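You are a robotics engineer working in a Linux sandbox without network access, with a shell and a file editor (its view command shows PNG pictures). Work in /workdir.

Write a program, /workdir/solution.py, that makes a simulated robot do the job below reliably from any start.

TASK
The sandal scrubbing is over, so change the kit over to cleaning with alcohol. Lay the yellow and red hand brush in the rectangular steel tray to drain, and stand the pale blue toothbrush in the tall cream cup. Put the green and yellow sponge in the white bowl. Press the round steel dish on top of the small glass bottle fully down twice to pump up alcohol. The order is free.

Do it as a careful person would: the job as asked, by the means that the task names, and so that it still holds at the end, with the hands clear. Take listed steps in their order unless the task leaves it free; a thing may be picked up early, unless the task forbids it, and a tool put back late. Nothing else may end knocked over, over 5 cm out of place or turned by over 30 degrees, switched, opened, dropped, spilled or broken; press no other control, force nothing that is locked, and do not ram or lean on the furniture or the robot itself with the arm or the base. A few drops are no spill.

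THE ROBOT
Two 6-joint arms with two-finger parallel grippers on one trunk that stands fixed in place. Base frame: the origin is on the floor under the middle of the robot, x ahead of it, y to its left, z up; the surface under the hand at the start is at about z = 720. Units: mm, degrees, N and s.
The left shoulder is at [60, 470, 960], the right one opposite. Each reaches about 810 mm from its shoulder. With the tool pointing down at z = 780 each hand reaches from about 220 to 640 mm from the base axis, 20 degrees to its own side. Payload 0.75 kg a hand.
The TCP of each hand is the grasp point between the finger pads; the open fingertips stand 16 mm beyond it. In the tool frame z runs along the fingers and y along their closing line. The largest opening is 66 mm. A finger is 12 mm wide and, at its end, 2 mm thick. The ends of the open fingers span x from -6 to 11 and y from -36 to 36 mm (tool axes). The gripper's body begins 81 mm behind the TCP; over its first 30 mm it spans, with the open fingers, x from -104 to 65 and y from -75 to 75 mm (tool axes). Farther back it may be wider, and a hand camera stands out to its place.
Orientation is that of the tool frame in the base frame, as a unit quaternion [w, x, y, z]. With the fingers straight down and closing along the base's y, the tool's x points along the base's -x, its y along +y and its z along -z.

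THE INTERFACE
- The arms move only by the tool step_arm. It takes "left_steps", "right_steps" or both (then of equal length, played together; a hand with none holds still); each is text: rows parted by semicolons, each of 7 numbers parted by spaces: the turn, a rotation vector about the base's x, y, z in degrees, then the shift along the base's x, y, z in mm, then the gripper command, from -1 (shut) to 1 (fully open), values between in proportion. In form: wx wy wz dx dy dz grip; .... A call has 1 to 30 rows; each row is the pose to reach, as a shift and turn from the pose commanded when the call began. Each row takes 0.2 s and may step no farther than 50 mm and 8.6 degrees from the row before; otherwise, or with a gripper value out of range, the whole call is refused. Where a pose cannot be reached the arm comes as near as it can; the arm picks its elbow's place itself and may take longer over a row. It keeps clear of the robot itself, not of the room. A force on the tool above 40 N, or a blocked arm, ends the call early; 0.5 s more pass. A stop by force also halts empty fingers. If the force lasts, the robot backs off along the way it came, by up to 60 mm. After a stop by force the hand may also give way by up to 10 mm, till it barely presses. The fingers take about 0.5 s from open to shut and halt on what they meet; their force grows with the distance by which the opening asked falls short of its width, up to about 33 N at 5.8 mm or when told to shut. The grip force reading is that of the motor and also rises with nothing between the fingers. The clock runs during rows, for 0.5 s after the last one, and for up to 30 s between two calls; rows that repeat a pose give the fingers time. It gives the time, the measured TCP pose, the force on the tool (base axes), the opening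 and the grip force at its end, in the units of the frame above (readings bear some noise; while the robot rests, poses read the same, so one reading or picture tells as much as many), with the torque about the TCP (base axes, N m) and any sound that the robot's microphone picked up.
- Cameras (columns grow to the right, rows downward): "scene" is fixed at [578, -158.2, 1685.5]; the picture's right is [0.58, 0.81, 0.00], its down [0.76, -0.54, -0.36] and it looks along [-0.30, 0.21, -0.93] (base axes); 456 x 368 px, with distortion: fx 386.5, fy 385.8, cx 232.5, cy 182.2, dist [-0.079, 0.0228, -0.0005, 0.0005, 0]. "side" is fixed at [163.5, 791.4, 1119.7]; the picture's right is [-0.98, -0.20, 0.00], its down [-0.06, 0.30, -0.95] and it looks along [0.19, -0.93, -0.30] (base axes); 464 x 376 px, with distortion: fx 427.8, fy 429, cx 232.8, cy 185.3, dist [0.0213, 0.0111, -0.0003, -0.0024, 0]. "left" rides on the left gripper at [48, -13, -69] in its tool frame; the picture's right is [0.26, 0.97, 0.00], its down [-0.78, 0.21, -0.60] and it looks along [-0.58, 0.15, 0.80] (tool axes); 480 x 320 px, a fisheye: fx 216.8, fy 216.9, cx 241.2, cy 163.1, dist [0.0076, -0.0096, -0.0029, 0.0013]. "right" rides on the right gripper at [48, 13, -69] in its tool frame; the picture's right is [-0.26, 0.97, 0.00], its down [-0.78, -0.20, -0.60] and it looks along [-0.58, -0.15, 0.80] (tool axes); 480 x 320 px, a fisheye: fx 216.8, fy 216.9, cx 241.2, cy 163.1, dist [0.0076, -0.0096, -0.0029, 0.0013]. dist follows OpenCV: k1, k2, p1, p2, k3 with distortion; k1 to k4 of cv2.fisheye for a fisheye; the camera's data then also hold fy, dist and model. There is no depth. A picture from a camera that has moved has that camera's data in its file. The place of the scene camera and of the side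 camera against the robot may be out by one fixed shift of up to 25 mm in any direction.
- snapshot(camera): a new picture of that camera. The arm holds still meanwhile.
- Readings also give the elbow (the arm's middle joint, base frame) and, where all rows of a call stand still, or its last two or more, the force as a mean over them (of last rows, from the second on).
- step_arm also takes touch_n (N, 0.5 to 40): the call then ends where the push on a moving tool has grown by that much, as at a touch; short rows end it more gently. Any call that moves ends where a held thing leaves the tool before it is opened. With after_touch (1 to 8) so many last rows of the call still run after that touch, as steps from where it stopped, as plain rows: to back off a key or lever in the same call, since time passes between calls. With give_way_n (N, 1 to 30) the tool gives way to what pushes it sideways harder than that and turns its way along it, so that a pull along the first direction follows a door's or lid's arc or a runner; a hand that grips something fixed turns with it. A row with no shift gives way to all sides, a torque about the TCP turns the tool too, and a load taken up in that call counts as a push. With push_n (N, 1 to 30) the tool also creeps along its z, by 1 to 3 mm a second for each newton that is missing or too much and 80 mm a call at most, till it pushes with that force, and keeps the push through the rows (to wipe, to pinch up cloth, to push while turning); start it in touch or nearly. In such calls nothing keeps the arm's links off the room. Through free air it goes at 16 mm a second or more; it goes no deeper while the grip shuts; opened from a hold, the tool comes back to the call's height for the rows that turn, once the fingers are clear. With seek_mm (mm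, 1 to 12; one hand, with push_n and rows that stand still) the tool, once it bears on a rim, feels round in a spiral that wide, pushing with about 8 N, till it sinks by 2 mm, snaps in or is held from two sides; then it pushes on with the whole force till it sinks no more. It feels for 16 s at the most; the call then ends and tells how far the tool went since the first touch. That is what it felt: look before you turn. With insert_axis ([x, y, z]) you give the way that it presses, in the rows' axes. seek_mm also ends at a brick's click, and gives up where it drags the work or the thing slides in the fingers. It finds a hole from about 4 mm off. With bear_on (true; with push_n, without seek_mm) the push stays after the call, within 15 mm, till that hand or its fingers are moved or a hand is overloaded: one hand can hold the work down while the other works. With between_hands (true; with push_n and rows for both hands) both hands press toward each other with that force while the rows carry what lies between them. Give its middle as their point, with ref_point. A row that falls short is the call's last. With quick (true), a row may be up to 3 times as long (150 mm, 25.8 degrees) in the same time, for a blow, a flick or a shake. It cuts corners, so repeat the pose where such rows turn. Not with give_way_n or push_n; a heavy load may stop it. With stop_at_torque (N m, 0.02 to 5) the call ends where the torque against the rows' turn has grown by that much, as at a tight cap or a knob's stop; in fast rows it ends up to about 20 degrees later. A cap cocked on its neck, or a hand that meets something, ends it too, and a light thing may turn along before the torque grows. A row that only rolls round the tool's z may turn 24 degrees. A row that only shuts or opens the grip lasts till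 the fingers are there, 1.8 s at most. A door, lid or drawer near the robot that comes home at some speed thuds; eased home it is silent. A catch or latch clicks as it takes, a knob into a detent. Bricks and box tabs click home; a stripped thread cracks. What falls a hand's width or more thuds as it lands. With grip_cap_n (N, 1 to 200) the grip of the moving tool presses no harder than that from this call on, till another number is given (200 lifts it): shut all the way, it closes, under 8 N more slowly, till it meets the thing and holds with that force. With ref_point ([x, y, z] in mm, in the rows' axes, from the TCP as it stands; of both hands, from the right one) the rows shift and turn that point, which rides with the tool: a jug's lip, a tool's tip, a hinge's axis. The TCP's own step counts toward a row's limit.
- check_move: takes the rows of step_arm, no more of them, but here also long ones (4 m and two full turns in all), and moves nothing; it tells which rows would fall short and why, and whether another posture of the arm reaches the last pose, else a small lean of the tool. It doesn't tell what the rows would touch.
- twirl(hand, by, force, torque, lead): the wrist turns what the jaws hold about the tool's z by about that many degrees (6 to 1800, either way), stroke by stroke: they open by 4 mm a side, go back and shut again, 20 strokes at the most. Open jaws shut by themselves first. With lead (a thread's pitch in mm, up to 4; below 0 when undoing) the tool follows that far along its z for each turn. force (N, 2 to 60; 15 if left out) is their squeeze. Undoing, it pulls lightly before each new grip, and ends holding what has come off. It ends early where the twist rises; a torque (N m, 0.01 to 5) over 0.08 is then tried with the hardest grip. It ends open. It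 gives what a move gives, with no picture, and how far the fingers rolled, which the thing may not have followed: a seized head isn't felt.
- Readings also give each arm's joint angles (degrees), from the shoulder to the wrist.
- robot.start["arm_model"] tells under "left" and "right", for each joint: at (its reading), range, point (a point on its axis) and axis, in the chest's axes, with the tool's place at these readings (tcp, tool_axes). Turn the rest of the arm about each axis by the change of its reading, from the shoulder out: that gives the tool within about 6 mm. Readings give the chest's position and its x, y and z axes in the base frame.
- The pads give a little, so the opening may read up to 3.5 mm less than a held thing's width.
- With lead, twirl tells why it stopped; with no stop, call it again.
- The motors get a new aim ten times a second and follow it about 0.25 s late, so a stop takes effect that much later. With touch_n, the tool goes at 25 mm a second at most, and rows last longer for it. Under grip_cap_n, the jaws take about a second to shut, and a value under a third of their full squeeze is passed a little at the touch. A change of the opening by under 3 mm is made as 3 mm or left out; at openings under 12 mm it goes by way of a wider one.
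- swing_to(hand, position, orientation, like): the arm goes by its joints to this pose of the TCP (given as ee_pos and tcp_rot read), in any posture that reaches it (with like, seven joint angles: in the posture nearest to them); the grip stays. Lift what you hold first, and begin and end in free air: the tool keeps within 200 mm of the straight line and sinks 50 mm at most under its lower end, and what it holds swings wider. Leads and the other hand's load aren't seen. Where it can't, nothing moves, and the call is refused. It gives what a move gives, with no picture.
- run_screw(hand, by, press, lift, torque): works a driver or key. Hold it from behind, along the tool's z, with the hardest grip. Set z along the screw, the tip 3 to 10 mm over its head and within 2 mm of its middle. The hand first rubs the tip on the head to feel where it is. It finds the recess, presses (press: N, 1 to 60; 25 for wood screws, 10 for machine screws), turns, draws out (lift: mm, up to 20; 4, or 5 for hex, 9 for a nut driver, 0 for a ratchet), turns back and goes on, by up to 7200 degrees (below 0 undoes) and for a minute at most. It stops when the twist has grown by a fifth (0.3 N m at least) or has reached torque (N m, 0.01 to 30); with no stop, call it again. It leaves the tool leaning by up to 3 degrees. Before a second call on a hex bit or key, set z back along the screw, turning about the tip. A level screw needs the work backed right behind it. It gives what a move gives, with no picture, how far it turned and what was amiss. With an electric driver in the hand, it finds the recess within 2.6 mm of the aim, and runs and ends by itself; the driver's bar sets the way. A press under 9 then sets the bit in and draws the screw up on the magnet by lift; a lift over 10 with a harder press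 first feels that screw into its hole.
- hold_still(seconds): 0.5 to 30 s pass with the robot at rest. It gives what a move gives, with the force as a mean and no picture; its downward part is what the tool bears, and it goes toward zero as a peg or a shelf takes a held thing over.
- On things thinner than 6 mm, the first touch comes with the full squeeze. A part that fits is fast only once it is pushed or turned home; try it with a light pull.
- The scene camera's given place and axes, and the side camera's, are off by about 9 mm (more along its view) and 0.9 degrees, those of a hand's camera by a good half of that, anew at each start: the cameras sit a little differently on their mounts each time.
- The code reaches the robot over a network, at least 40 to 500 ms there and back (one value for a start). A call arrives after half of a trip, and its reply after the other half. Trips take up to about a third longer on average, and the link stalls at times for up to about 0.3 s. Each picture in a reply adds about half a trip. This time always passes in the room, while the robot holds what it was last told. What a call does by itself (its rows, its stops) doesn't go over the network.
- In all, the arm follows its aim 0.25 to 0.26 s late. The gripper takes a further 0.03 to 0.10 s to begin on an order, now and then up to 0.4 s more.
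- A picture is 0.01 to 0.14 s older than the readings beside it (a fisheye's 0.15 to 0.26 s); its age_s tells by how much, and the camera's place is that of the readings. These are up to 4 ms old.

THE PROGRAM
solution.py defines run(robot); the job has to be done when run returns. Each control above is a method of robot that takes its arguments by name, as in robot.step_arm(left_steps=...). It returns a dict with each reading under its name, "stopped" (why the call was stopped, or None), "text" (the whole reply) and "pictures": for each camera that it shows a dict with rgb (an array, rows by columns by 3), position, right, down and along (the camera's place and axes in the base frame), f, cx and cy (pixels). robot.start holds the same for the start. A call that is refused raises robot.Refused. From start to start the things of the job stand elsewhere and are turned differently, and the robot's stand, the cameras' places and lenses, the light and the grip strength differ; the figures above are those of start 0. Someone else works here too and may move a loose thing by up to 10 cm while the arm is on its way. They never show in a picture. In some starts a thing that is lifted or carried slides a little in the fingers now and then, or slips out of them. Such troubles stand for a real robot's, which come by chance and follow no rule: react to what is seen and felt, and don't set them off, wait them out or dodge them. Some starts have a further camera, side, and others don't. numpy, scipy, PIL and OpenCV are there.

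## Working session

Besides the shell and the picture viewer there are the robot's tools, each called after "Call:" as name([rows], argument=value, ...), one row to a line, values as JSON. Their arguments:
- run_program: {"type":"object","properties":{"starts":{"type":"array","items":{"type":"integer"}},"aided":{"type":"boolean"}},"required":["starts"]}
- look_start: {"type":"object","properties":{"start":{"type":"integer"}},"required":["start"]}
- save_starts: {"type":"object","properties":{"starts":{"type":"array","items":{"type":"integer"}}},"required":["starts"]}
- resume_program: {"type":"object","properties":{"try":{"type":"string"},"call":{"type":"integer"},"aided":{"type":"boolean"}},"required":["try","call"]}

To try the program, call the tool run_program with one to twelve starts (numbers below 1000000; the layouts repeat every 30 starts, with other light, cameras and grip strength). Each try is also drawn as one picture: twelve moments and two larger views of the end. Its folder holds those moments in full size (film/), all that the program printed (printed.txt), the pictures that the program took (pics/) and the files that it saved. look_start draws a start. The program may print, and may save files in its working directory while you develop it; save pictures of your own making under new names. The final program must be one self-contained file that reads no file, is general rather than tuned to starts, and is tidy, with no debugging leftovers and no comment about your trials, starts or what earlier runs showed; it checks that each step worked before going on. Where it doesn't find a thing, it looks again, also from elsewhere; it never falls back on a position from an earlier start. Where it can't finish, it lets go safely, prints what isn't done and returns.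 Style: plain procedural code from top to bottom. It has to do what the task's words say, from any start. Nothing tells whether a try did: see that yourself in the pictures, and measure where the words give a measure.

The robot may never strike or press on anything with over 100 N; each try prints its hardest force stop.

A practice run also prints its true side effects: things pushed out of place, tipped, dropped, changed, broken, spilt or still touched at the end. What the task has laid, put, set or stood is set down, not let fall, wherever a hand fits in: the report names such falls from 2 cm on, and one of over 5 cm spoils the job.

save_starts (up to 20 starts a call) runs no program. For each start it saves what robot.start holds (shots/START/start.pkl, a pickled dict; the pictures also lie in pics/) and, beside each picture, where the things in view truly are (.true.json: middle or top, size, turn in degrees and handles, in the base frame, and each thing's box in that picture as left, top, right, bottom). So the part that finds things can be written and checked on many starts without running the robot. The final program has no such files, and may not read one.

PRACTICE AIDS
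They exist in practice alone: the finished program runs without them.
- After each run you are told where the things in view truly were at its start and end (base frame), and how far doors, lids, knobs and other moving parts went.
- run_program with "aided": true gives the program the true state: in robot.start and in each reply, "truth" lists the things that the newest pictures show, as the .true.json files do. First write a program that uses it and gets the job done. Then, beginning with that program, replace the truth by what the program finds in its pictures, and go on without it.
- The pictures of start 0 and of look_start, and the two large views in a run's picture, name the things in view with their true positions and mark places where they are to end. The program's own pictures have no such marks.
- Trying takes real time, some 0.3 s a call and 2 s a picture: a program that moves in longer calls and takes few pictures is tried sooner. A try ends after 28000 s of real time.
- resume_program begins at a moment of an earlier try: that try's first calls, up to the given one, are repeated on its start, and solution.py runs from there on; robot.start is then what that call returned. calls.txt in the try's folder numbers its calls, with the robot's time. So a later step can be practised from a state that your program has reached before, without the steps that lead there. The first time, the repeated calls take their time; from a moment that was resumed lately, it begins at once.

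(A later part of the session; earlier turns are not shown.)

View /workdir/view/a.png

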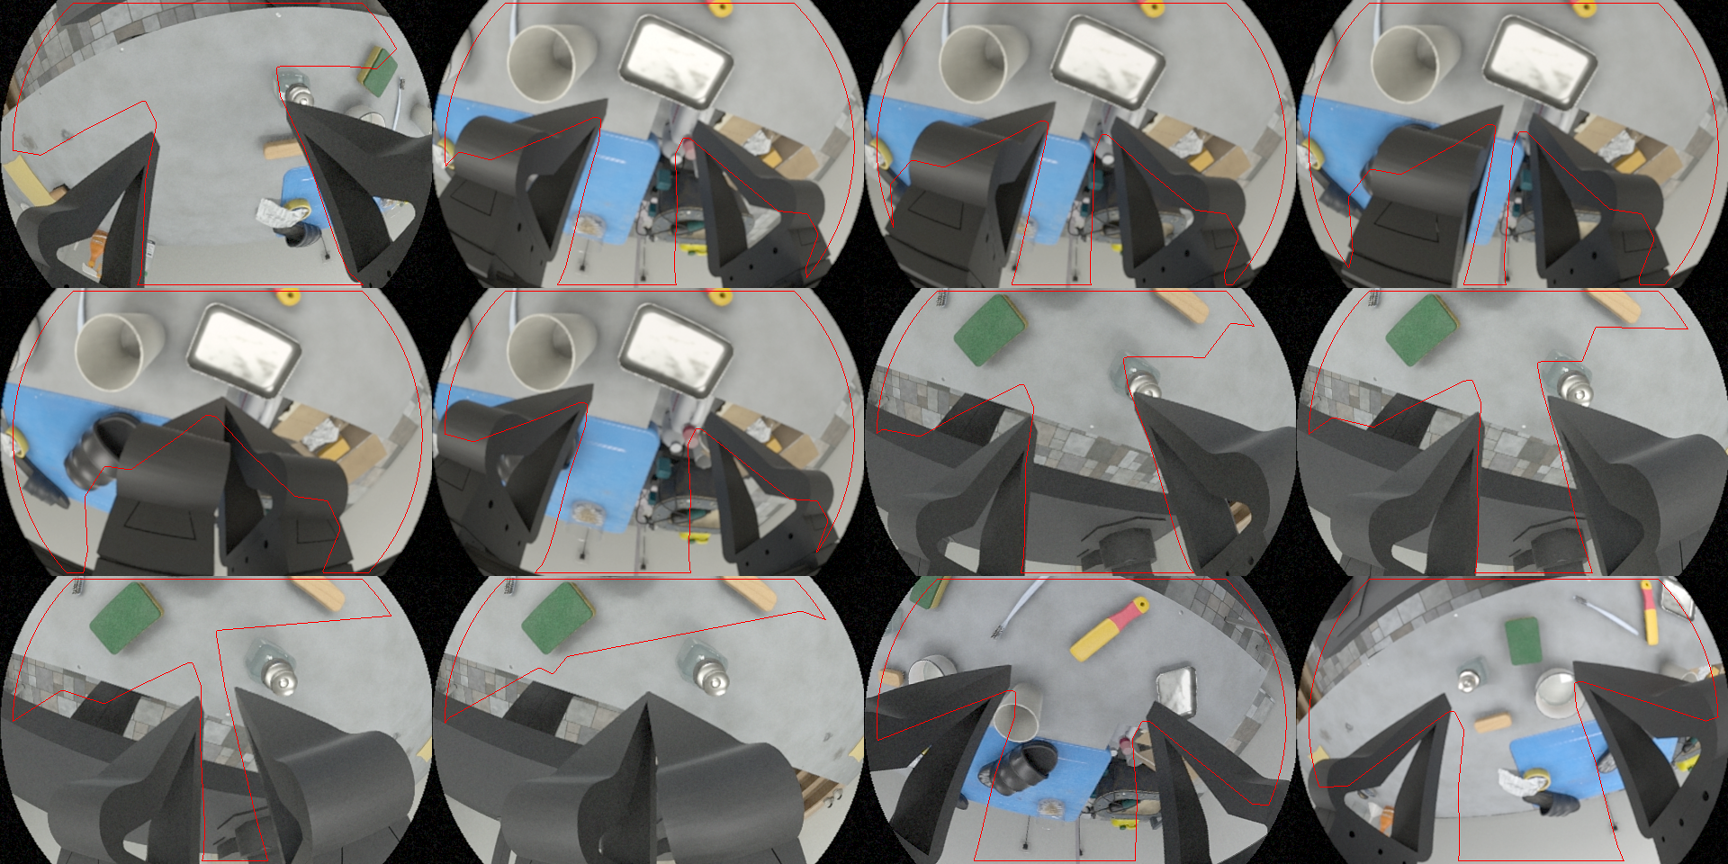

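```bash
cd /workdir && ls -la . src dev runs && cat src/a_head.py src/b_model.py
```

```text
.:
total 44
drwxr-xr-x  9 agent agent 4096 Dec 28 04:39 .
drwxr-xr-x 22 root  root  4096 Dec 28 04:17 ..
drwxr-xr-x  2 agent agent 4096 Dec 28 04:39 dev
drwxr-xr-x  2 agent agent 4096 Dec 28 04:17 pics
drwxr-xr-x 11 agent agent 4096 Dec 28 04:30 runs
drwxr-xr-x 22 agent agent 4096 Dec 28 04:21 shots
-rw-r--r--  1 agent agent 4555 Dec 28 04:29 solution.py
drwxr-xr-x  2 agent agent 4096 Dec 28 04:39 src
drwxr-xr-x  3 agent agent 4096 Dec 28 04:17 start0
drwxr-xr-x  2 agent agent 4096 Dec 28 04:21 view

dev:
total 180
drwxr-xr-x 2 agent agent  4096 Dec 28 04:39 .
drwxr-xr-x 9 agent agent  4096 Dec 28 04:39 ..
-rw-r--r-- 1 agent agent 27654 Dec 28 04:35 E.pkl
-rw-r--r-- 1 agent agent 93886 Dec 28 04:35 E2.pkl
-rw-r--r-- 1 agent agent  1525 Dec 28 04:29 collect.py
-rw-r--r-- 1 agent agent   435 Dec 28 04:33 data.py
-rw-r--r-- 1 agent agent  2116 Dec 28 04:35 errm.py
-rw-r--r-- 1 agent agent  3719 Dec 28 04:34 fing.pkl
-rw-r--r-- 1 agent agent  3846 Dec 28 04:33 fing.py
-rw-r--r-- 1 agent agent   933 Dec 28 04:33 fric.py
-rw-r--r-- 1 agent agent  1958 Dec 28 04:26 geo.py
-rw-r--r-- 1 agent agent   596 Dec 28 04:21 mont.py
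-rw-r--r-- 1 agent agent  3030 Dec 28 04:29 motion.py
-rw-r--r-- 1 agent agent  3140 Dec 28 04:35 shape.py
-rw-r--r-- 1 agent agent  5895 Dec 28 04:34 truefit.py
-rw-r--r-- 1 agent agent  1652 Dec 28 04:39 vtest1.py

runs:
total 44
drwxr-xr-x 11 agent agent 4096 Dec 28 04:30 .
drwxr-xr-x  9 agent agent 4096 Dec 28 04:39 ..
drwxr-xr-x  4 agent agent 4096 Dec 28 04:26 002_start0
drwxr-xr-x  4 agent agent 4096 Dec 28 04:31 003_start1
drwxr-xr-x  4 agent agent 4096 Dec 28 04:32 003_start10
drwxr-xr-x  4 agent agent 4096 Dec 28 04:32 003_start11
drwxr-xr-x  4 agent agent 4096 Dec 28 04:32 003_start2
drwxr-xr-x  4 agent agent 4096 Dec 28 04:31 003_start4
drwxr-xr-x  4 agent agent 4096 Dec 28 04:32 003_start6
drwxr-xr-x  4 agent agent 4096 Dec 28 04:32 003_start7
drwxr-xr-x  4 agent agent 4096 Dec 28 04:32 003_start9

src:
total 36
drwxr-xr-x 2 agent agent  4096 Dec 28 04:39 .
drwxr-xr-x 9 agent agent  4096 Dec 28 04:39 ..
-rw-r--r-- 1 agent agent  3000 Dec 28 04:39 a_head.py
-rw-r--r-- 1 agent agent  6513 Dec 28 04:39 b_model.py
-rw-r--r-- 1 agent agent 13387 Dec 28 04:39 c_vision.py
"""Puts the hand brush, the toothbrush and the sponge away and pumps the alcohol bottle twice.

The hand cameras find the things by their outlines. The same fits calibrate the arms'
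joint readings, so that things and fingertips are known in one frame. Units: mm, degrees, N.
"""
import cv2
import numpy as np
from scipy.ndimage import map_coordinates
from scipy.spatial.transform import Rotation

TABLE = 720.0
UP = np.array([0.0, 0.0, 1.0])
HANDS = ("left", "right")
OTHER = {"left": "right", "right": "left"}
SIDE = {"left": -1.0, "right": 1.0}

state = {}


class Trouble(Exception):
    """A step did not work; the text says why."""


def rot(vector):
    return cv2.Rodrigues(np.radians(np.asarray(vector, float)))[0]


def rotvec(matrix):
    return np.degrees(Rotation.from_matrix(matrix).as_rotvec())


def unit(vector):
    return vector / np.linalg.norm(vector, axis=-1, keepdims=True)


def heading(yaw):
    return np.array([np.cos(np.radians(yaw)), np.sin(np.radians(yaw)), 0.0])


# ---------------------------------------------------------------- arm geometry

SHOULDER = {"left": np.array([60.0, 470.0, 960.0]), "right": np.array([60.0, -470.0, 960.0])}
UPPER_ARM, FOREARM, HAND_LENGTH, ARM_BEND = 305.9, 300.0, 200.0, 11.31
LIMITS = np.array([[-120, 120], [-60, 68], [18, 165], [-150, 150], [14, 122], [-170, 170]], float)
WRIST_TO_TOOL = np.array([[0.0, 0.0, 1.0], [0.0, 1.0, 0.0], [-1.0, 0.0, 0.0]])
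DOWN = np.diag([-1.0, 1.0, -1.0])
TIP = np.array([4.0, 0.0, 16.0])


def forward(hand, q):
    """Place and axes of the tool at these joint angles."""
    side = SIDE[hand]
    waist = rot([0, 0, side * q[0]])
    elbow = SHOULDER[hand] + waist @ rot([0, q[1] + ARM_BEND, 0]) @ (UP * UPPER_ARM)
    forearm = waist @ rot([0, q[1] + q[2] - 90, 0])
    axes = (forearm @ rot([side * q[3], 0, 0]) @ rot([0, q[4], 0]) @ rot([side * q[5], 0, 0])
            @ WRIST_TO_TOOL)
    return elbow + forearm[:, 0] * FOREARM + axes[:, 2] * HAND_LENGTH, axes


def inverse(hand, place, axes):
    """Joint angles for a tool pose; the arm is stretched toward a pose that is too far."""
    side = SIDE[hand]
    wrist = place - axes[:, 2] * HAND_LENGTH - SHOULDER[hand]
    span = np.clip(np.linalg.norm(wrist), 50.0, UPPER_ARM + FOREARM - 0.5)
    waist = np.degrees(np.arctan2(wrist[1], wrist[0]))
    rise = np.arctan2(wrist[2], np.hypot(wrist[0], wrist[1]))
    upper = np.arccos((UPPER_ARM ** 2 + span ** 2 - FOREARM ** 2) / (2 * UPPER_ARM * span))
    lower = np.arccos((FOREARM ** 2 + span ** 2 - UPPER_ARM ** 2) / (2 * FOREARM * span))
    shoulder = 90 - np.degrees(rise + upper) - ARM_BEND
    pitch = np.degrees(lower - rise)
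    m = (rot([0, 0, waist]) @ rot([0, pitch, 0])).T @ axes @ WRIST_TO_TOOL.T
    return np.array([side * waist, shoulder, pitch + 90 - shoulder,
                     side * np.degrees(np.arctan2(m[1, 0], -m[2, 0])),
                     np.degrees(np.arccos(np.clip(m[0, 0], -1, 1))),
                     side * np.degrees(np.arctan2(m[0, 1], m[0, 2]))])


# ---------------------------------------------------------------- what the things look like

def curve(corners, step, closed=True):
    """Evenly spaced points on a counter-clockwise polyline, with their outward normals."""
    corners = np.array([*corners, corners[0]] if closed else corners, float)
    along = np.r_[0, np.cumsum(np.linalg.norm(np.diff(corners, axis=0), axis=1))]
    count = round(along[-1] / step)
    at = (np.arange(count) + 0.5) * along[-1] / count
    points, ahead, behind = (np.c_[np.interp(at + d, along, corners[:, 0]), np.interp(at + d, along, corners[:, 1])]
                             for d in (0, 1, -1))
    return points, unit(ahead - behind) @ [[0, -1], [1, 0]]


def rounded(half_length, half_width, radius, step=5.0):
    corners = [np.array([sx * (half_length - radius), sy * (half_width - radius)]) + radius * heading(90 * k + a)[:2]
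               for k, (sx, sy) in enumerate([(1, 1), (-1, 1), (-1, -1), (1, -1)]) for a in range(0, 91, 5)]
    return curve(corners, step)


def ring(radius, step=5.0):
    return rounded(radius, radius, radius, step)


def mirrored(profile, step=5.0, closed=True):
    """Outline from half widths along the length, running from the +x end round to it."""
    return curve([(x, w) for x, w in profile[::-1]] + [(x, -w) for x, w in profile], step, closed)


def edge(outline, far, near, channel, kind, least):
    """An outline's heights where it faces away from and toward the camera, and how it shows."""
    return dict(points=outline[0], normals=outline[1], far=TABLE + far, near=TABLE + near,
                channel=channel, kind=kind, least=least)


EDGES = {
    "sponge": [edge(rounded(46.6, 31.6, 8), 30.4, 25.3, "green", "rise", 0.08)],
    "brush": [edge(mirrored([(-77.3, 2), (-75, 7.5), (-70.5, 11.5), (-64, 13.3), (-55, 13), (-35, 10.8),
                             (-22, 12.5), (-8, 15.7), (71, 15.7), (75.5, 14), (77.3, 10)]),
                   20.5, 16.3, "warm", "rise", 0.15),
              edge(curve([(-8, -11), (-8, 11)], 2.5, False), 23, 23, "red", "rise", 0.12),
              edge(curve([(-55.5, 9), (-55.5, -9)], 2.5, False), 23, 23, "red", "rise", 0.12)],
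    "toothbrush": [edge(mirrored([(-88.3, 1), (-86.5, 3.3), (-82, 4.7), (-60, 5.3), (-35, 5.9), (-10, 5.6),
                                  (10, 4.7), (30, 3.2), (45, 2.5), (52, 2.8)], 5.0, False),
                        5.5, 4.4, "blue", "rise", 0.05),
                   edge(rounded(13.5, 5, 1, 4.0) + np.array([[[74.5, 0]], [[0, 0]]]), 13, 7, "light", "fall", 0.08)],
    "tray": [edge(rounded(63.1, 43.1, 12), 17, 18.5, "light", "fall", 0.12)],
    "bowl": [edge(ring(54.8), 59.4, 57.4, "light", "valley", 0.035)],
    "cup": [edge(ring(37.0, 4.0), 94.2, 94.2, "light", "ridge", 0.035)],
    "pump": [edge(ring(16.0, 2.5), 98.5, 98.5, "light", "any", 0.07)],
}
SYMMETRY = {"sponge": 180, "brush": 360, "toothbrush": 360, "tray": 180, "bowl": 0, "cup": 0, "pump": 0}
THINGS = tuple(EDGES)

# Half length, half width, corner radius and height of the room that each thing takes up.
BULK = {"sponge": (47, 32, 8, 32), "brush": (78, 16, 8, 24), "toothbrush": (89, 6, 4, 15),
        "tray": (65, 45, 14, 18), "bowl": (55, 55, 55, 59), "cup": (38, 38, 38, 95),
        "pump": (33, 33, 33, 101)}

# Silhouette of the finger near the hand camera and of the far one: x, outward from the pad, z.
FINGER_EDGES = np.array([[[15.85, 11.58, -15], [10.28, -0.75, 13.31], [-1.56, -0.09, 16.44], [-5.53, 0.09, -20]],
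                         [[15.68, 11.55, -15], [9.09, -0.08, 15.54], [-1.06, -0.02, 15.71], [-8.76, 0.02, -20]]])
# Cuts through a finger: z, x from and to, outward from the pad from and to.
FINGER_CUTS = np.array([[16, -2, 10, 0, 2], [-15, -10, 17, 0, 13], [-42, -22, 24, 1, 24],
                        [-50, -25, 33, 2, 27], [-58, -25, 33, 3, 28], [-66, -22, 24, 6, 27],
                        [-81, -20, 22, 8, 27]], float)


# ---------------------------------------------------------------- the estimate

# For each hand: errors of its six joint readings, of its base's place and of its camera's aim,
# and a passing error of the tool's pose. For each thing: x, y and yaw.
HAND_SPREAD = np.array([0.9, 0.6, 0.8, 2.2, 1.4, 2.2, 3, 3, 2.5, 0.3, 0.3, 0.3, 0.9, 0.9, 0.9, 0.22, 0.22, 0.18])
SLOT = {hand: 18 * k + np.arange(18) for k, hand in enumerate(HANDS)}
SLOT.update({name: 36 + 3 * k + np.arange(3) for k, name in enumerate(THINGS)})


def begin(robot):
    spread = np.r_[HAND_SPREAD, HAND_SPREAD, np.full(3 * len(THINGS), 100.0)]
    state.update(robot=robot, reading=robot.start, mean=np.zeros(len(spread)), cov=np.diag(spread ** 2),
                 known=set(), stowed=set(), mount={}, white={}, held=dict.fromkeys(HANDS),
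                 opening=dict.fromkeys(HANDS, 66.0), play={hand: np.zeros(6) for hand in HANDS})


def forget(slots, values, spread):
    """Starts these entries of the estimate afresh."""
    state["mean"][slots] = values
    state["cov"][slots, :] = 0
    state["cov"][:, slots] = 0
    state["cov"][slots, slots] = np.square(spread)


def where(name):
    return state["mean"][SLOT[name]].copy()


def joints(hand):
    return np.array(state["reading"][hand + "_joint angles"], float)[[0, 1, 3, 4, 5, 6]]


def width(hand):
    return float(state["reading"][hand + "_width"])


def tool_pose(hand, mean=None):
    """Where the tool truly is, as far as the estimate tells."""
    error = (state["mean"] if mean is None else mean)[SLOT[hand]]
    q = joints(hand)
    place, axes = forward(hand, q + error[:6])
    rounding = state["reading"][hand + "_ee_pos"] - forward(hand, q)[0]
    return place + rounding + error[6:9] + error[12:15], rot(error[15:18]) @ axes


def joints_for(hand, place, axes):
    """The joint readings at which the tool truly has this pose."""
    error = state["mean"][SLOT[hand]]
    return inverse(hand, place - error[6:9] - error[12:15], rot(-error[15:18]) @ axes) - error[:6]


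def reachable(hand, place, axes, margin=0.0):
    q = joints_for(hand, place, axes)
    return bool(np.all(q > LIMITS[:, 0] + margin) and np.all(q < LIMITS[:, 1] - margin))


def mount_pose(hand, mean=None):
    """The hand camera in the tool's frame."""
    place, axes = state["mount"][hand]
    turn = rot((state["mean"] if mean is None else mean)[SLOT[hand][9:12]])
    return TIP + turn @ (place - TIP), turn @ axes


def camera_pose(hand, mean=None):
    place, axes = tool_pose(hand, mean)
    lens, lens_axes = mount_pose(hand, mean)
    return place + axes @ lens, axes @ lens_axes
```

```bash
cd /workdir && cat src/c_vision.py && cat dev/vtest1.py dev/data.py dev/motion.py dev/mont.py
```

```text
# ---------------------------------------------------------------- pictures

def project(picture, camera, points):
    """Pixels of points in a fisheye picture."""
    local = (points - camera[0]) @ camera[1]
    radius = np.hypot(local[..., 0], local[..., 1]) + 1e-9
    angle = np.arctan2(radius, local[..., 2])
    scale = angle * np.polyval([*picture["dist"][3::-1], 1], np.minimum(angle, 1.4) ** 2) / radius
    return local[..., :2] * scale[..., None] * [picture["f"], picture["fy"]] + [picture["cx"], picture["cy"]]


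def project_edge(picture, camera, points, tangents):
    """Pixels of points on an edge, and the edge's normals in the picture."""
    pixels = project(picture, camera, points)
    return pixels, unit(project(picture, camera, points + 0.2 * tangents) - pixels) @ [[0, 1], [-1, 0]]


def sample(image, pixels):
    return map_coordinates(image, [pixels[..., 1], pixels[..., 0]], order=1, mode="nearest")


def contrast(kind, inner, middle, outer):
    """How strongly three values across an edge show that kind of edge."""
    if kind == "ridge":
        return middle - np.maximum(inner, outer)
    if kind == "valley":
        return np.minimum(inner, outer) - middle
    return {"rise": inner - outer, "fall": outer - inner, "any": np.abs(inner - outer)}[kind]


def nearest_edges(image, kind, pixels, normals, reach):
    """The strongest edge within reach along each normal: its pixel and its contrast."""
    offsets = np.arange(-reach - 0.5, reach + 0.6, 0.5)
    across = normals[:, None] * (2.0 if kind in ("ridge", "valley") else 1.25)
    line = pixels[:, None] + normals[:, None] * offsets[:, None]
    score = contrast(kind, sample(image, line - across), sample(image, line), sample(image, line + across))
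    best = 1 + (score * (1 - 0.3 * (offsets / reach) ** 2))[:, 1:-1].argmax(1)
    before, peak, after = (score[np.arange(len(best)), best + d] for d in (-1, 0, 1))
    shift = np.clip(0.5 * (before - after) / np.minimum(before - 2 * peak + after, -1e-6), -1, 1)
    return pixels + normals * (offsets[best] + 0.5 * shift)[:, None], peak


def slopes(function, at, step=0.01):
    """A function's value and its Jacobian."""
    value = function(at)
    return value, np.array([(function(at + d) - value) / step for d in np.eye(len(at)) * step]).T


def calibrate_mount(hand, pictures):
    """Places the hand camera on the tool by the outline of the open fingers."""
    picture = pictures[-1]
    image = np.minimum(np.max([p["rgb"].max(2) for p in pictures], 0), 130).astype(np.float32)
    image = cv2.GaussianBlur(image, (0, 0), 0.6)
    place, axes = forward(hand, joints(hand))
    given = axes.T @ (picture["position"] - place)
    u, _, v = np.linalg.svd(axes.T @ np.array([picture["right"], picture["down"], picture["along"]]).T)
    points, tangents = [], []
    for corners, side in zip(FINGER_EDGES, (SIDE[hand], -SIDE[hand])):
        corners = (corners + [0, width(hand) / 2, 0]) * [1, side, 1]
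        for a, b, count in zip(corners, corners[1:], (12, 5, 12)):
            points += [a + (b - a) * t for t in (np.arange(count) + 0.8) / (count + 0.6)]
            tangents += [unit(b - a) * side] * count
    points, tangents = np.array(points), np.array(tangents)
    shift = np.zeros(3)
    for reach in (24, 18, 12, 7, 4, 3, 2.5):
        pixels, normals = project_edge(picture, (given + shift, u @ v), points, tangents)
        found, strength = nearest_edges(image, "fall", pixels, -normals, reach)
        good = (strength > 18) & (sample(image, found + 3 * normals) < 70)
        for _ in range(3):
            miss, slope = slopes(lambda s: ((project(picture, (given + s, u @ v), points) - found) * normals).sum(1),
                                 shift)
            weight = good / (1 + (6 * miss / reach) ** 2)
            shift -= np.linalg.solve(slope.T @ (slope * weight[:, None]) + np.eye(3) / 25,
                                     slope.T @ (miss * weight) + shift / 25)
    state["mount"][hand] = (given + shift, u @ v)
    return np.mean(good & (np.abs(miss) < 1)) > 0.6


def paint_out(mask, picture, camera, points):
    """Blanks the convex hull of these points in a mask."""
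    pixels = np.clip(project(picture, camera, points), -2000, 2000).astype(np.int32)
    cv2.fillConvexPoly(mask, cv2.convexHull(pixels), 0)


def bulk_points(name, pose):
    """Points round the foot and the top of a thing that stands at this pose."""
    rim = rounded(*BULK[name][:3], 12.0)[0] @ rot([0, 0, pose[2]])[:2, :2].T + pose[:2]
    return np.vstack([np.c_[rim, np.full(len(rim), z)] for z in (TABLE, TABLE + BULK[name][3])])


def take_view(hand):
    """A picture of a hand camera, its colour channels and the part that the fingers leave free."""
    picture = state["robot"].snapshot(camera=hand)["pictures"][hand]
    rgb = picture["rgb"].astype(np.float32)
    rows, columns = np.indices(rgb.shape[:2])
    free = (np.hypot(columns - picture["cx"], rows - picture["cy"]) < 230).astype(np.uint8)
    free[[0, -1]] = 0
    cuts = np.array([[[x, y + width(hand) / 2, z] for x in (x0, x1) for y in (y0, y1)]
                     for z, x0, x1, y0, y1 in FINGER_CUTS])
    for side in (1, -1):
        for a, b in zip(cuts, cuts[1:]):
            paint_out(free, picture, mount_pose(hand), np.vstack([a, b]) * [1, side, 1])
    free = cv2.erode(free, np.ones((5, 5), np.uint8))
    camera = camera_pose(hand)
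    grid = np.array([[x, y, TABLE] for x in range(260, 560, 8) for y in range(-520, 520, 8)], float)
    pixels = project(picture, camera, grid)
    pixels = pixels[sample(free, pixels) > 0].astype(int)
    colours = rgb[pixels[:, 1], pixels[:, 0]]
    colours = colours[(np.ptp(colours, axis=1) < 0.25 * colours.mean(1)) & (colours.mean(1) > 55)]
    if len(colours) > 40 or hand not in state["white"]:
        state["white"][hand] = np.median(colours, 0) if len(colours) else np.full(3, 120.0)
    red, green, blue = cv2.split(cv2.GaussianBlur(rgb / state["white"][hand], (0, 0), 0.6).astype(np.float32))
    light = (red + green + blue) / 3
    channels = dict(light=light, green=2 * np.minimum(green - red, green - blue).clip(0), warm=0.6 * (red - blue),
                    red=np.minimum(red - green, 2.5 * (red - green) - 1.5 * (red - blue)).clip(0),
                    blue=1.5 * (blue - red).clip(0, 0.4) + 0.3 * light)
    return dict(hand=hand, picture=picture, free=free, channels=channels)


def free_for(view, name):
    """The part of a picture in which nothing is known to stand in front of this thing."""
    free = view["free"].copy()
    camera = camera_pose(view["hand"])
    for other in state["known"] - {name}:
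        nearer = np.linalg.norm(where(other)[:2] - camera[0][:2]) < np.linalg.norm(where(name)[:2] - camera[0][:2])
        if BULK[other][3] > 50 and (BULK[name][3] < 50 or nearer):
            paint_out(free, view["picture"], camera, bulk_points(other, where(other)))
    return free


def edge_points(group, pose, lens):
    """An outline's points and tangents in the base frame, as a camera at this place sees it."""
    turn = rot([0, 0, pose[2]])[:2, :2]
    points, normals = group["points"] @ turn.T + pose[:2], group["normals"] @ turn.T
    facing = ((lens[:2] - points) * normals).sum(1) / (lens[2] - group["far"])
    height = group["far"] + (group["near"] - group["far"]) * np.clip(0.5 + 4 * facing, 0, 1)
    return np.c_[points, height], np.c_[-normals[:, 1], normals[:, 0], np.zeros(len(points))]


def search(view, name, free, middle, half, yaws):
    """Slides a thing's outline over a top view of the table; gives the pose that fits best."""
    camera = camera_pose(view["hand"])
    cell = 1 if name == "pump" else 2
    border = int(np.hypot(*BULK[name][:2])) // 2 * 2 + 4
    half = np.ceil(np.asarray(half) / 2).astype(int) * 2
    xs, ys = (middle[k] + np.arange(-half[k] - border, half[k] + border + cell) for k in (0, 1))
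    layers = []
    for group in EDGES[name]:
        plane = np.stack([*np.meshgrid(xs, ys, indexing="ij"), np.zeros((len(xs), len(ys)))], -1)
        pixels = project(view["picture"], camera, plane + UP * (group["far"] + group["near"]) / 2).astype(np.float32)
        top = cv2.remap(view["channels"][group["channel"]], pixels, None, cv2.INTER_LINEAR)
        seen = cv2.remap(free, pixels, None, cv2.INTER_NEAREST).astype(np.float32)
        gap = float(np.clip((camera[0][2] - group["far"]) / 95, 1.5, 4.0))
        maps = []
        for k in range(16):
            dx, dy = gap * heading(22.5 * k)[:2]
            inner, outer = (cv2.warpAffine(top, np.array([[1, 0, s * dy], [0, 1, s * dx]]), top.shape[::-1])
                            for s in (1, -1))
            strength = np.clip(contrast(group["kind"], inner, top, outer) / group["least"] - 0.5, 0, 1)
            strength = cv2.dilate(strength * seen, np.ones((cell + 1, cell + 1), np.uint8))
            maps.append(np.ascontiguousarray(((strength - 0.35) * seen)[::cell, ::cell]))
        layers.append(maps)
    rows, columns = 2 * half // cell + 1
    best = (-np.inf, None)
    for yaw in yaws:
        turn = rot([0, 0, yaw])[:2, :2]
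        total = np.zeros((rows, columns), np.float32)
        for group, maps in zip(EDGES[name], layers):
            normals = group["normals"] @ turn.T
            bins = np.round(np.degrees(np.arctan2(normals[:, 1], normals[:, 0])) / 22.5).astype(int) % 16
            for (i, j), k in zip(np.round((group["points"] @ turn.T + border) / cell).astype(int), bins):
                total += maps[k][i:i + rows, j:j + columns]
        i, j = np.unravel_index(total.argmax(), total.shape)
        if total[i, j] > best[0]:
            best = (total[i, j], np.array([middle[0] - half[0] + i * cell, middle[1] - half[1] + j * cell, yaw]))
    return best[1]


def match(view, name, free, camera, pose, reach):
    """Edges of the picture near a thing's outline: for each point its pixel, normal and flags."""
    parts = []
    for group in EDGES[name]:
        pixels, normals = project_edge(view["picture"], camera, *edge_points(group, pose, camera[0]))
        found, strength = nearest_edges(view["channels"][group["channel"]], group["kind"], pixels, normals, reach)
        seen = (sample(free, pixels) > 0) & (sample(free, found) > 0)
        parts.append((found, normals, seen, seen & (strength > group["least"])))
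    return [np.concatenate(column) for column in zip(*parts)]


def misses(view, name, camera, pose, matched):
    """How many pixels each outline point lies off the edge that it was matched with."""
    points = np.vstack([edge_points(group, pose, camera[0])[0] for group in EDGES[name]])
    return ((project(view["picture"], camera, points) - matched[0]) * matched[1]).sum(1)


def refine(view, slots, sightings):
    """Fits the given entries of the estimate to the edges matched for each thing; changes nothing."""
    prior, mean = state["mean"], state["mean"].copy()
    information = np.linalg.inv(state["cov"])
    sightings = dict(sightings)
    for reach in (0, 0, 4, 2.5, 2):
        def all_misses(values):
            trial = mean.copy()
            trial[slots] = values
            camera = camera_pose(view["hand"], trial)
            return np.concatenate([misses(view, name, camera, trial[SLOT[name]], matched)
                                   for name, (_, matched) in sightings.items()])
        if reach:
            camera = camera_pose(view["hand"], mean)
            sightings = {name: (free, match(view, name, free, camera, mean[SLOT[name]], reach))
                         for name, (free, _) in sightings.items()}
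        miss, slope = slopes(all_misses, mean[slots])
        weight = np.concatenate([matched[3] * 60 / len(matched[3]) for _, matched in sightings.values()])
        weight = weight / (1 + (4 * miss / reach) ** 2) if reach else weight
        normal, gradient = information.copy(), information @ (mean - prior)
        normal[np.ix_(slots, slots)] += slope.T @ (slope * weight[:, None])
        gradient[slots] += slope.T @ (miss * weight)
        mean -= np.linalg.solve(normal, gradient)
    return mean, np.linalg.inv(normal), sightings


def sight(view, name, free, middle, half, yaws):
    """Looks for a thing in a part of the table: its pose, matched edges, share seen and share that fits."""
    pose = search(view, name, free, middle, half, yaws)
    camera = camera_pose(view["hand"])
    lean = np.zeros(3)
    doubt = np.sqrt(np.diag(state["cov"])[SLOT[view["hand"]][3:6]]).mean()
    spread = np.array([10, 10, 10, 0.3 + doubt, 0.3 + doubt, 2 + 3 * doubt])

    def leaned(values):
        turn = rot([values[3], values[4], 0])
        pivot = np.r_[pose[:2], TABLE]
        return pivot + turn @ (camera[0] - pivot) + UP * values[5], turn @ camera[1]

    values = np.r_[np.zeros(3), lean]
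    for reach in (5, 3, 2):
        matched = match(view, name, free, leaned(values), pose + values[:3], reach)
        for _ in range(2):
            miss, slope = slopes(lambda v: misses(view, name, leaned(v), pose + v[:3], matched), values)
            weight = matched[3] / (1 + (3 * miss / reach) ** 2)
            values -= np.linalg.solve(slope.T @ (slope * weight[:, None]) + np.diag(spread ** -2),
                                      slope.T @ (miss * weight) + values / spread ** 2)
    fits = matched[3] & (np.abs(miss) < 1.0)
    return pose + values[:3], (*matched[:3], fits), matched[2].mean(), fits.sum() / max(matched[2].sum(), 1)


import sys,pickle,time; sys.path.insert(0,'dev')
from data import *
from mont import mont
exec(''.join(open(f'src/{n}.py').read() for n in ['a_head','b_model','c_vision']))
np.set_printoptions(suppress=True,linewidth=200,precision=2)
from truefit import tpose,MS
NM={'yellow hand brush':'brush','steel dish for used swabs':'tray','pale blue toothbrush':'toothbrush','cream brush cup':'cup','sponge':'sponge','white bowl':'bowl','steel pump dish':'pump'}
class Fake:
    def snapshot(s,camera): return {'pictures':{camera:s.pic}}
if __name__=='__main__':
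    L=pickle.load(open('runs/002_start0/log.pkl','rb')); rb=Fake(); rb.start=L[0][1]; begin(rb); ims=[]
    for h in HANDS: print(calibrate_mount(h,[rb.start['pictures'][h]]),state['mount'][h][0],MS[(0,h)])
    for tag,r in L:
        if tag[0]=='move': state['reading']=r
        if tag[0]=='snap' and tag[1]!='scene' and 'taken' in r and (width(tag[1])<60 or len(ims) in (0,5)):
            rb.pic=r['pictures'][tag[1]]; v=take_view(tag[1]); im=(255*(rb.pic['rgb']/255.)**.6).astype(np.uint8)[...,::-1].copy()
            cv2.drawContours(im,cv2.findContours(v['free'],cv2.RETR_LIST,cv2.CHAIN_APPROX_NONE)[0],-1,(0,0,255),1); ims.append(im)
    for s in (1,2):
        rb.start=pickle.load(open(f'shots/{s}/start.pkl','rb')); begin(rb); h='left' if s==1 else 'right'; calibrate_mount(h,[rb.start['pictures'][h]])
        rb.pic=rb.start['pictures'][h]; v=take_view(h); im=(255*(rb.pic['rgb']/255.)**.6).astype(np.uint8)[...,::-1].copy()
        cv2.drawContours(im,cv2.findContours(v['free'],cv2.RETR_LIST,cv2.CHAIN_APPROX_NONE)[0],-1,(0,0,255),1); ims.append(im)
    mont(ims,'view/a.png',4,.9)
import pickle,glob,numpy as np
def shots(run):
    L=pickle.load(open(run+'/log.pkl','rb')); T={t['name']:t for t in L[0][1].get('truth',[])}; out=[]
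    for e in L[1:]:
        if e[0][0]=='snap':
            for t in e[1].get('truth',[]): T[t['name']]=t
            out.append(dict(cam=e[0][1],tag=e[0][2],pic=e[1]['pictures'][e[0][1]],r=e[2],T=dict(T),run=run))
    return out
RUNS=[f'runs/003_start{s}' for s in [1,2,6,7,9,10,11]]
import numpy as np, pickle, cv2
from scipy.spatial.transform import Rotation
HANDS=("left","right"); SIDE={"left":-1.0,"right":1.0}
SHOULDER={"left":np.array([60.,470,960]),"right":np.array([60.,-470,960])}
L1,L2,L3,BEND=305.9,300.0,200.0,11.31
LIM=np.array([[-175,175],[-104,70],[2,178],[-175,175],[-105,126],[-175,175.]])
R0=np.array([[0,0,1],[0,1,0],[-1,0,0.]]); DOWN=np.diag([-1.,1,-1])
def rot(w): return cv2.Rodrigues(np.radians(np.asarray(w,float)))[0]
def rotvec(R): return np.degrees(Rotation.from_matrix(R).as_rotvec())
def rx(a): return rot([a,0,0])
def ry(a): return rot([0,a,0])
def rz(a): return rot([0,0,a])
def forward(h,q):
    s=SIDE[h]; A=rz(s*q[0]); e=SHOULDER[h]+A@ry(q[1]+BEND)@[0,0,L1]
    B=A@ry(q[1]+q[2]-90); w=e+B[:,0]*L2
    R=B@rx(s*q[3])@ry(q[4])@rx(s*q[5])@R0
    return w+R[:,2]*L3,R
def inverse(h,p,R):
    s=SIDE[h]; w=p-R[:,2]*L3-SHOULDER[h]; d=np.linalg.norm(w)
    if d>L1+L2-1: return None
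    head=np.degrees(np.arctan2(w[1],w[0])); el=np.arctan2(w[2],np.hypot(w[0],w[1]))
    a=np.arccos((L1*L1+d*d-L2*L2)/(2*L1*d)); b=np.arccos((L2*L2+d*d-L1*L1)/(2*L2*d))
    q2=90-np.degrees(el+a)-BEND; pitch=np.degrees(b-el)
    M=(rz(head)@ry(pitch)).T@R@R0.T
    return np.array([s*head,q2,pitch+90-q2,s*np.degrees(np.arctan2(M[1,0],-M[2,0])),np.degrees(np.arccos(np.clip(M[0,0],-1,1))),s*np.degrees(np.arctan2(M[0,1],M[0,2]))])
S={}
def begin(robot):
    S.update(robot=robot,r=robot.start,grip={h:1.0 for h in HANDS},log=[(('start',),robot.start)],truth={})
    note(robot.start)
def note(r):
    for t in r.get('truth',[]): S['truth'][t['name']]=t
def pose(h):
    r=S['r']; q=r[h+'_tcp_rot']
    return np.array(r[h+'_ee_pos'],float),Rotation.from_quat([*q[1:],q[0]]).as_matrix()
def joints(h): return np.array(S['r'][h+'_joint angles'])[[0,1,3,4,5,6]]
def send(h,rows,**k):
    txt=';'.join(' '.join('%.3f'%x for x in row) for row in rows)
    S['r']=S['robot'].step_arm(**{h+'_steps':txt},**k); S['log'].append((('move',h,rows,k),S['r'])); return S['r']
def follow(h,path,**k):
    base=pose(h)
    for i in range(0,len(path),30):
        part=path[i:i+30]
        r=send(h,[[*rotvec(R@base[1].T),*(p-base[0]),S['grip'][h]] for p,R in part],**k); base=part[-1]
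    return r
def line(h,p,R,step=35,**k):
    p0,Q=pose(h); w=rotvec(R@Q.T); n=int(max(1,np.ceil(np.linalg.norm(p-p0)/step),np.ceil(np.linalg.norm(w)/7)))
    return follow(h,[(p0+(p-p0)*t,rot(w*t)@Q) for t in np.arange(1,n+1)/n],**k)
def swing(h,p,R):
    q0=inverse(h,*pose(h)); q1=inverse(h,p,R)
    for n in range(1,80):
        P=[forward(h,q0+(q1-q0)*t) for t in np.arange(n+1)/n]
        if all(np.linalg.norm(a[0]-b[0])<42 and np.linalg.norm(rotvec(a[1]@b[1].T))<8 for a,b in zip(P,P[1:])): break
    return follow(h,P[1:])
def snap(c,tag=None):
    r=S['robot'].snapshot(camera=c); note(r); S['log'].append((('snap',c,tag),r,S['r'])); return r['pictures'][c]
def ok(q,m=6): return q is not None and (q>LIM[:,0]+m).all() and (q<LIM[:,1]-m).all() and q[4]>15 and q[2]>25
def dump(): pickle.dump(S['log'],open('log.pkl','wb'))
import cv2, numpy as np, sys, os
def mont(files, out, cols=3, scale=1.0, labels=None):
    ims=[cv2.imread(f) if isinstance(f,str) else f for f in files]
    ims=[cv2.resize(i,None,fx=scale,fy=scale,interpolation=cv2.INTER_CUBIC) for i in ims]
    h=max(i.shape[0] for i in ims); w=max(i.shape[1] for i in ims)
    rows=(len(ims)+cols-1)//cols
    M=np.zeros((rows*h,cols*w,3),np.uint8)
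    for k,i in enumerate(ims):
        r,c=divmod(k,cols); M[r*h:r*h+i.shape[0],c*w:c*w+i.shape[1]]=i
        if labels: cv2.putText(M,str(labels[k]),(c*w+3,r*h+14),0,0.5,(0,255,255),1)
    cv2.imwrite(out,M)
```

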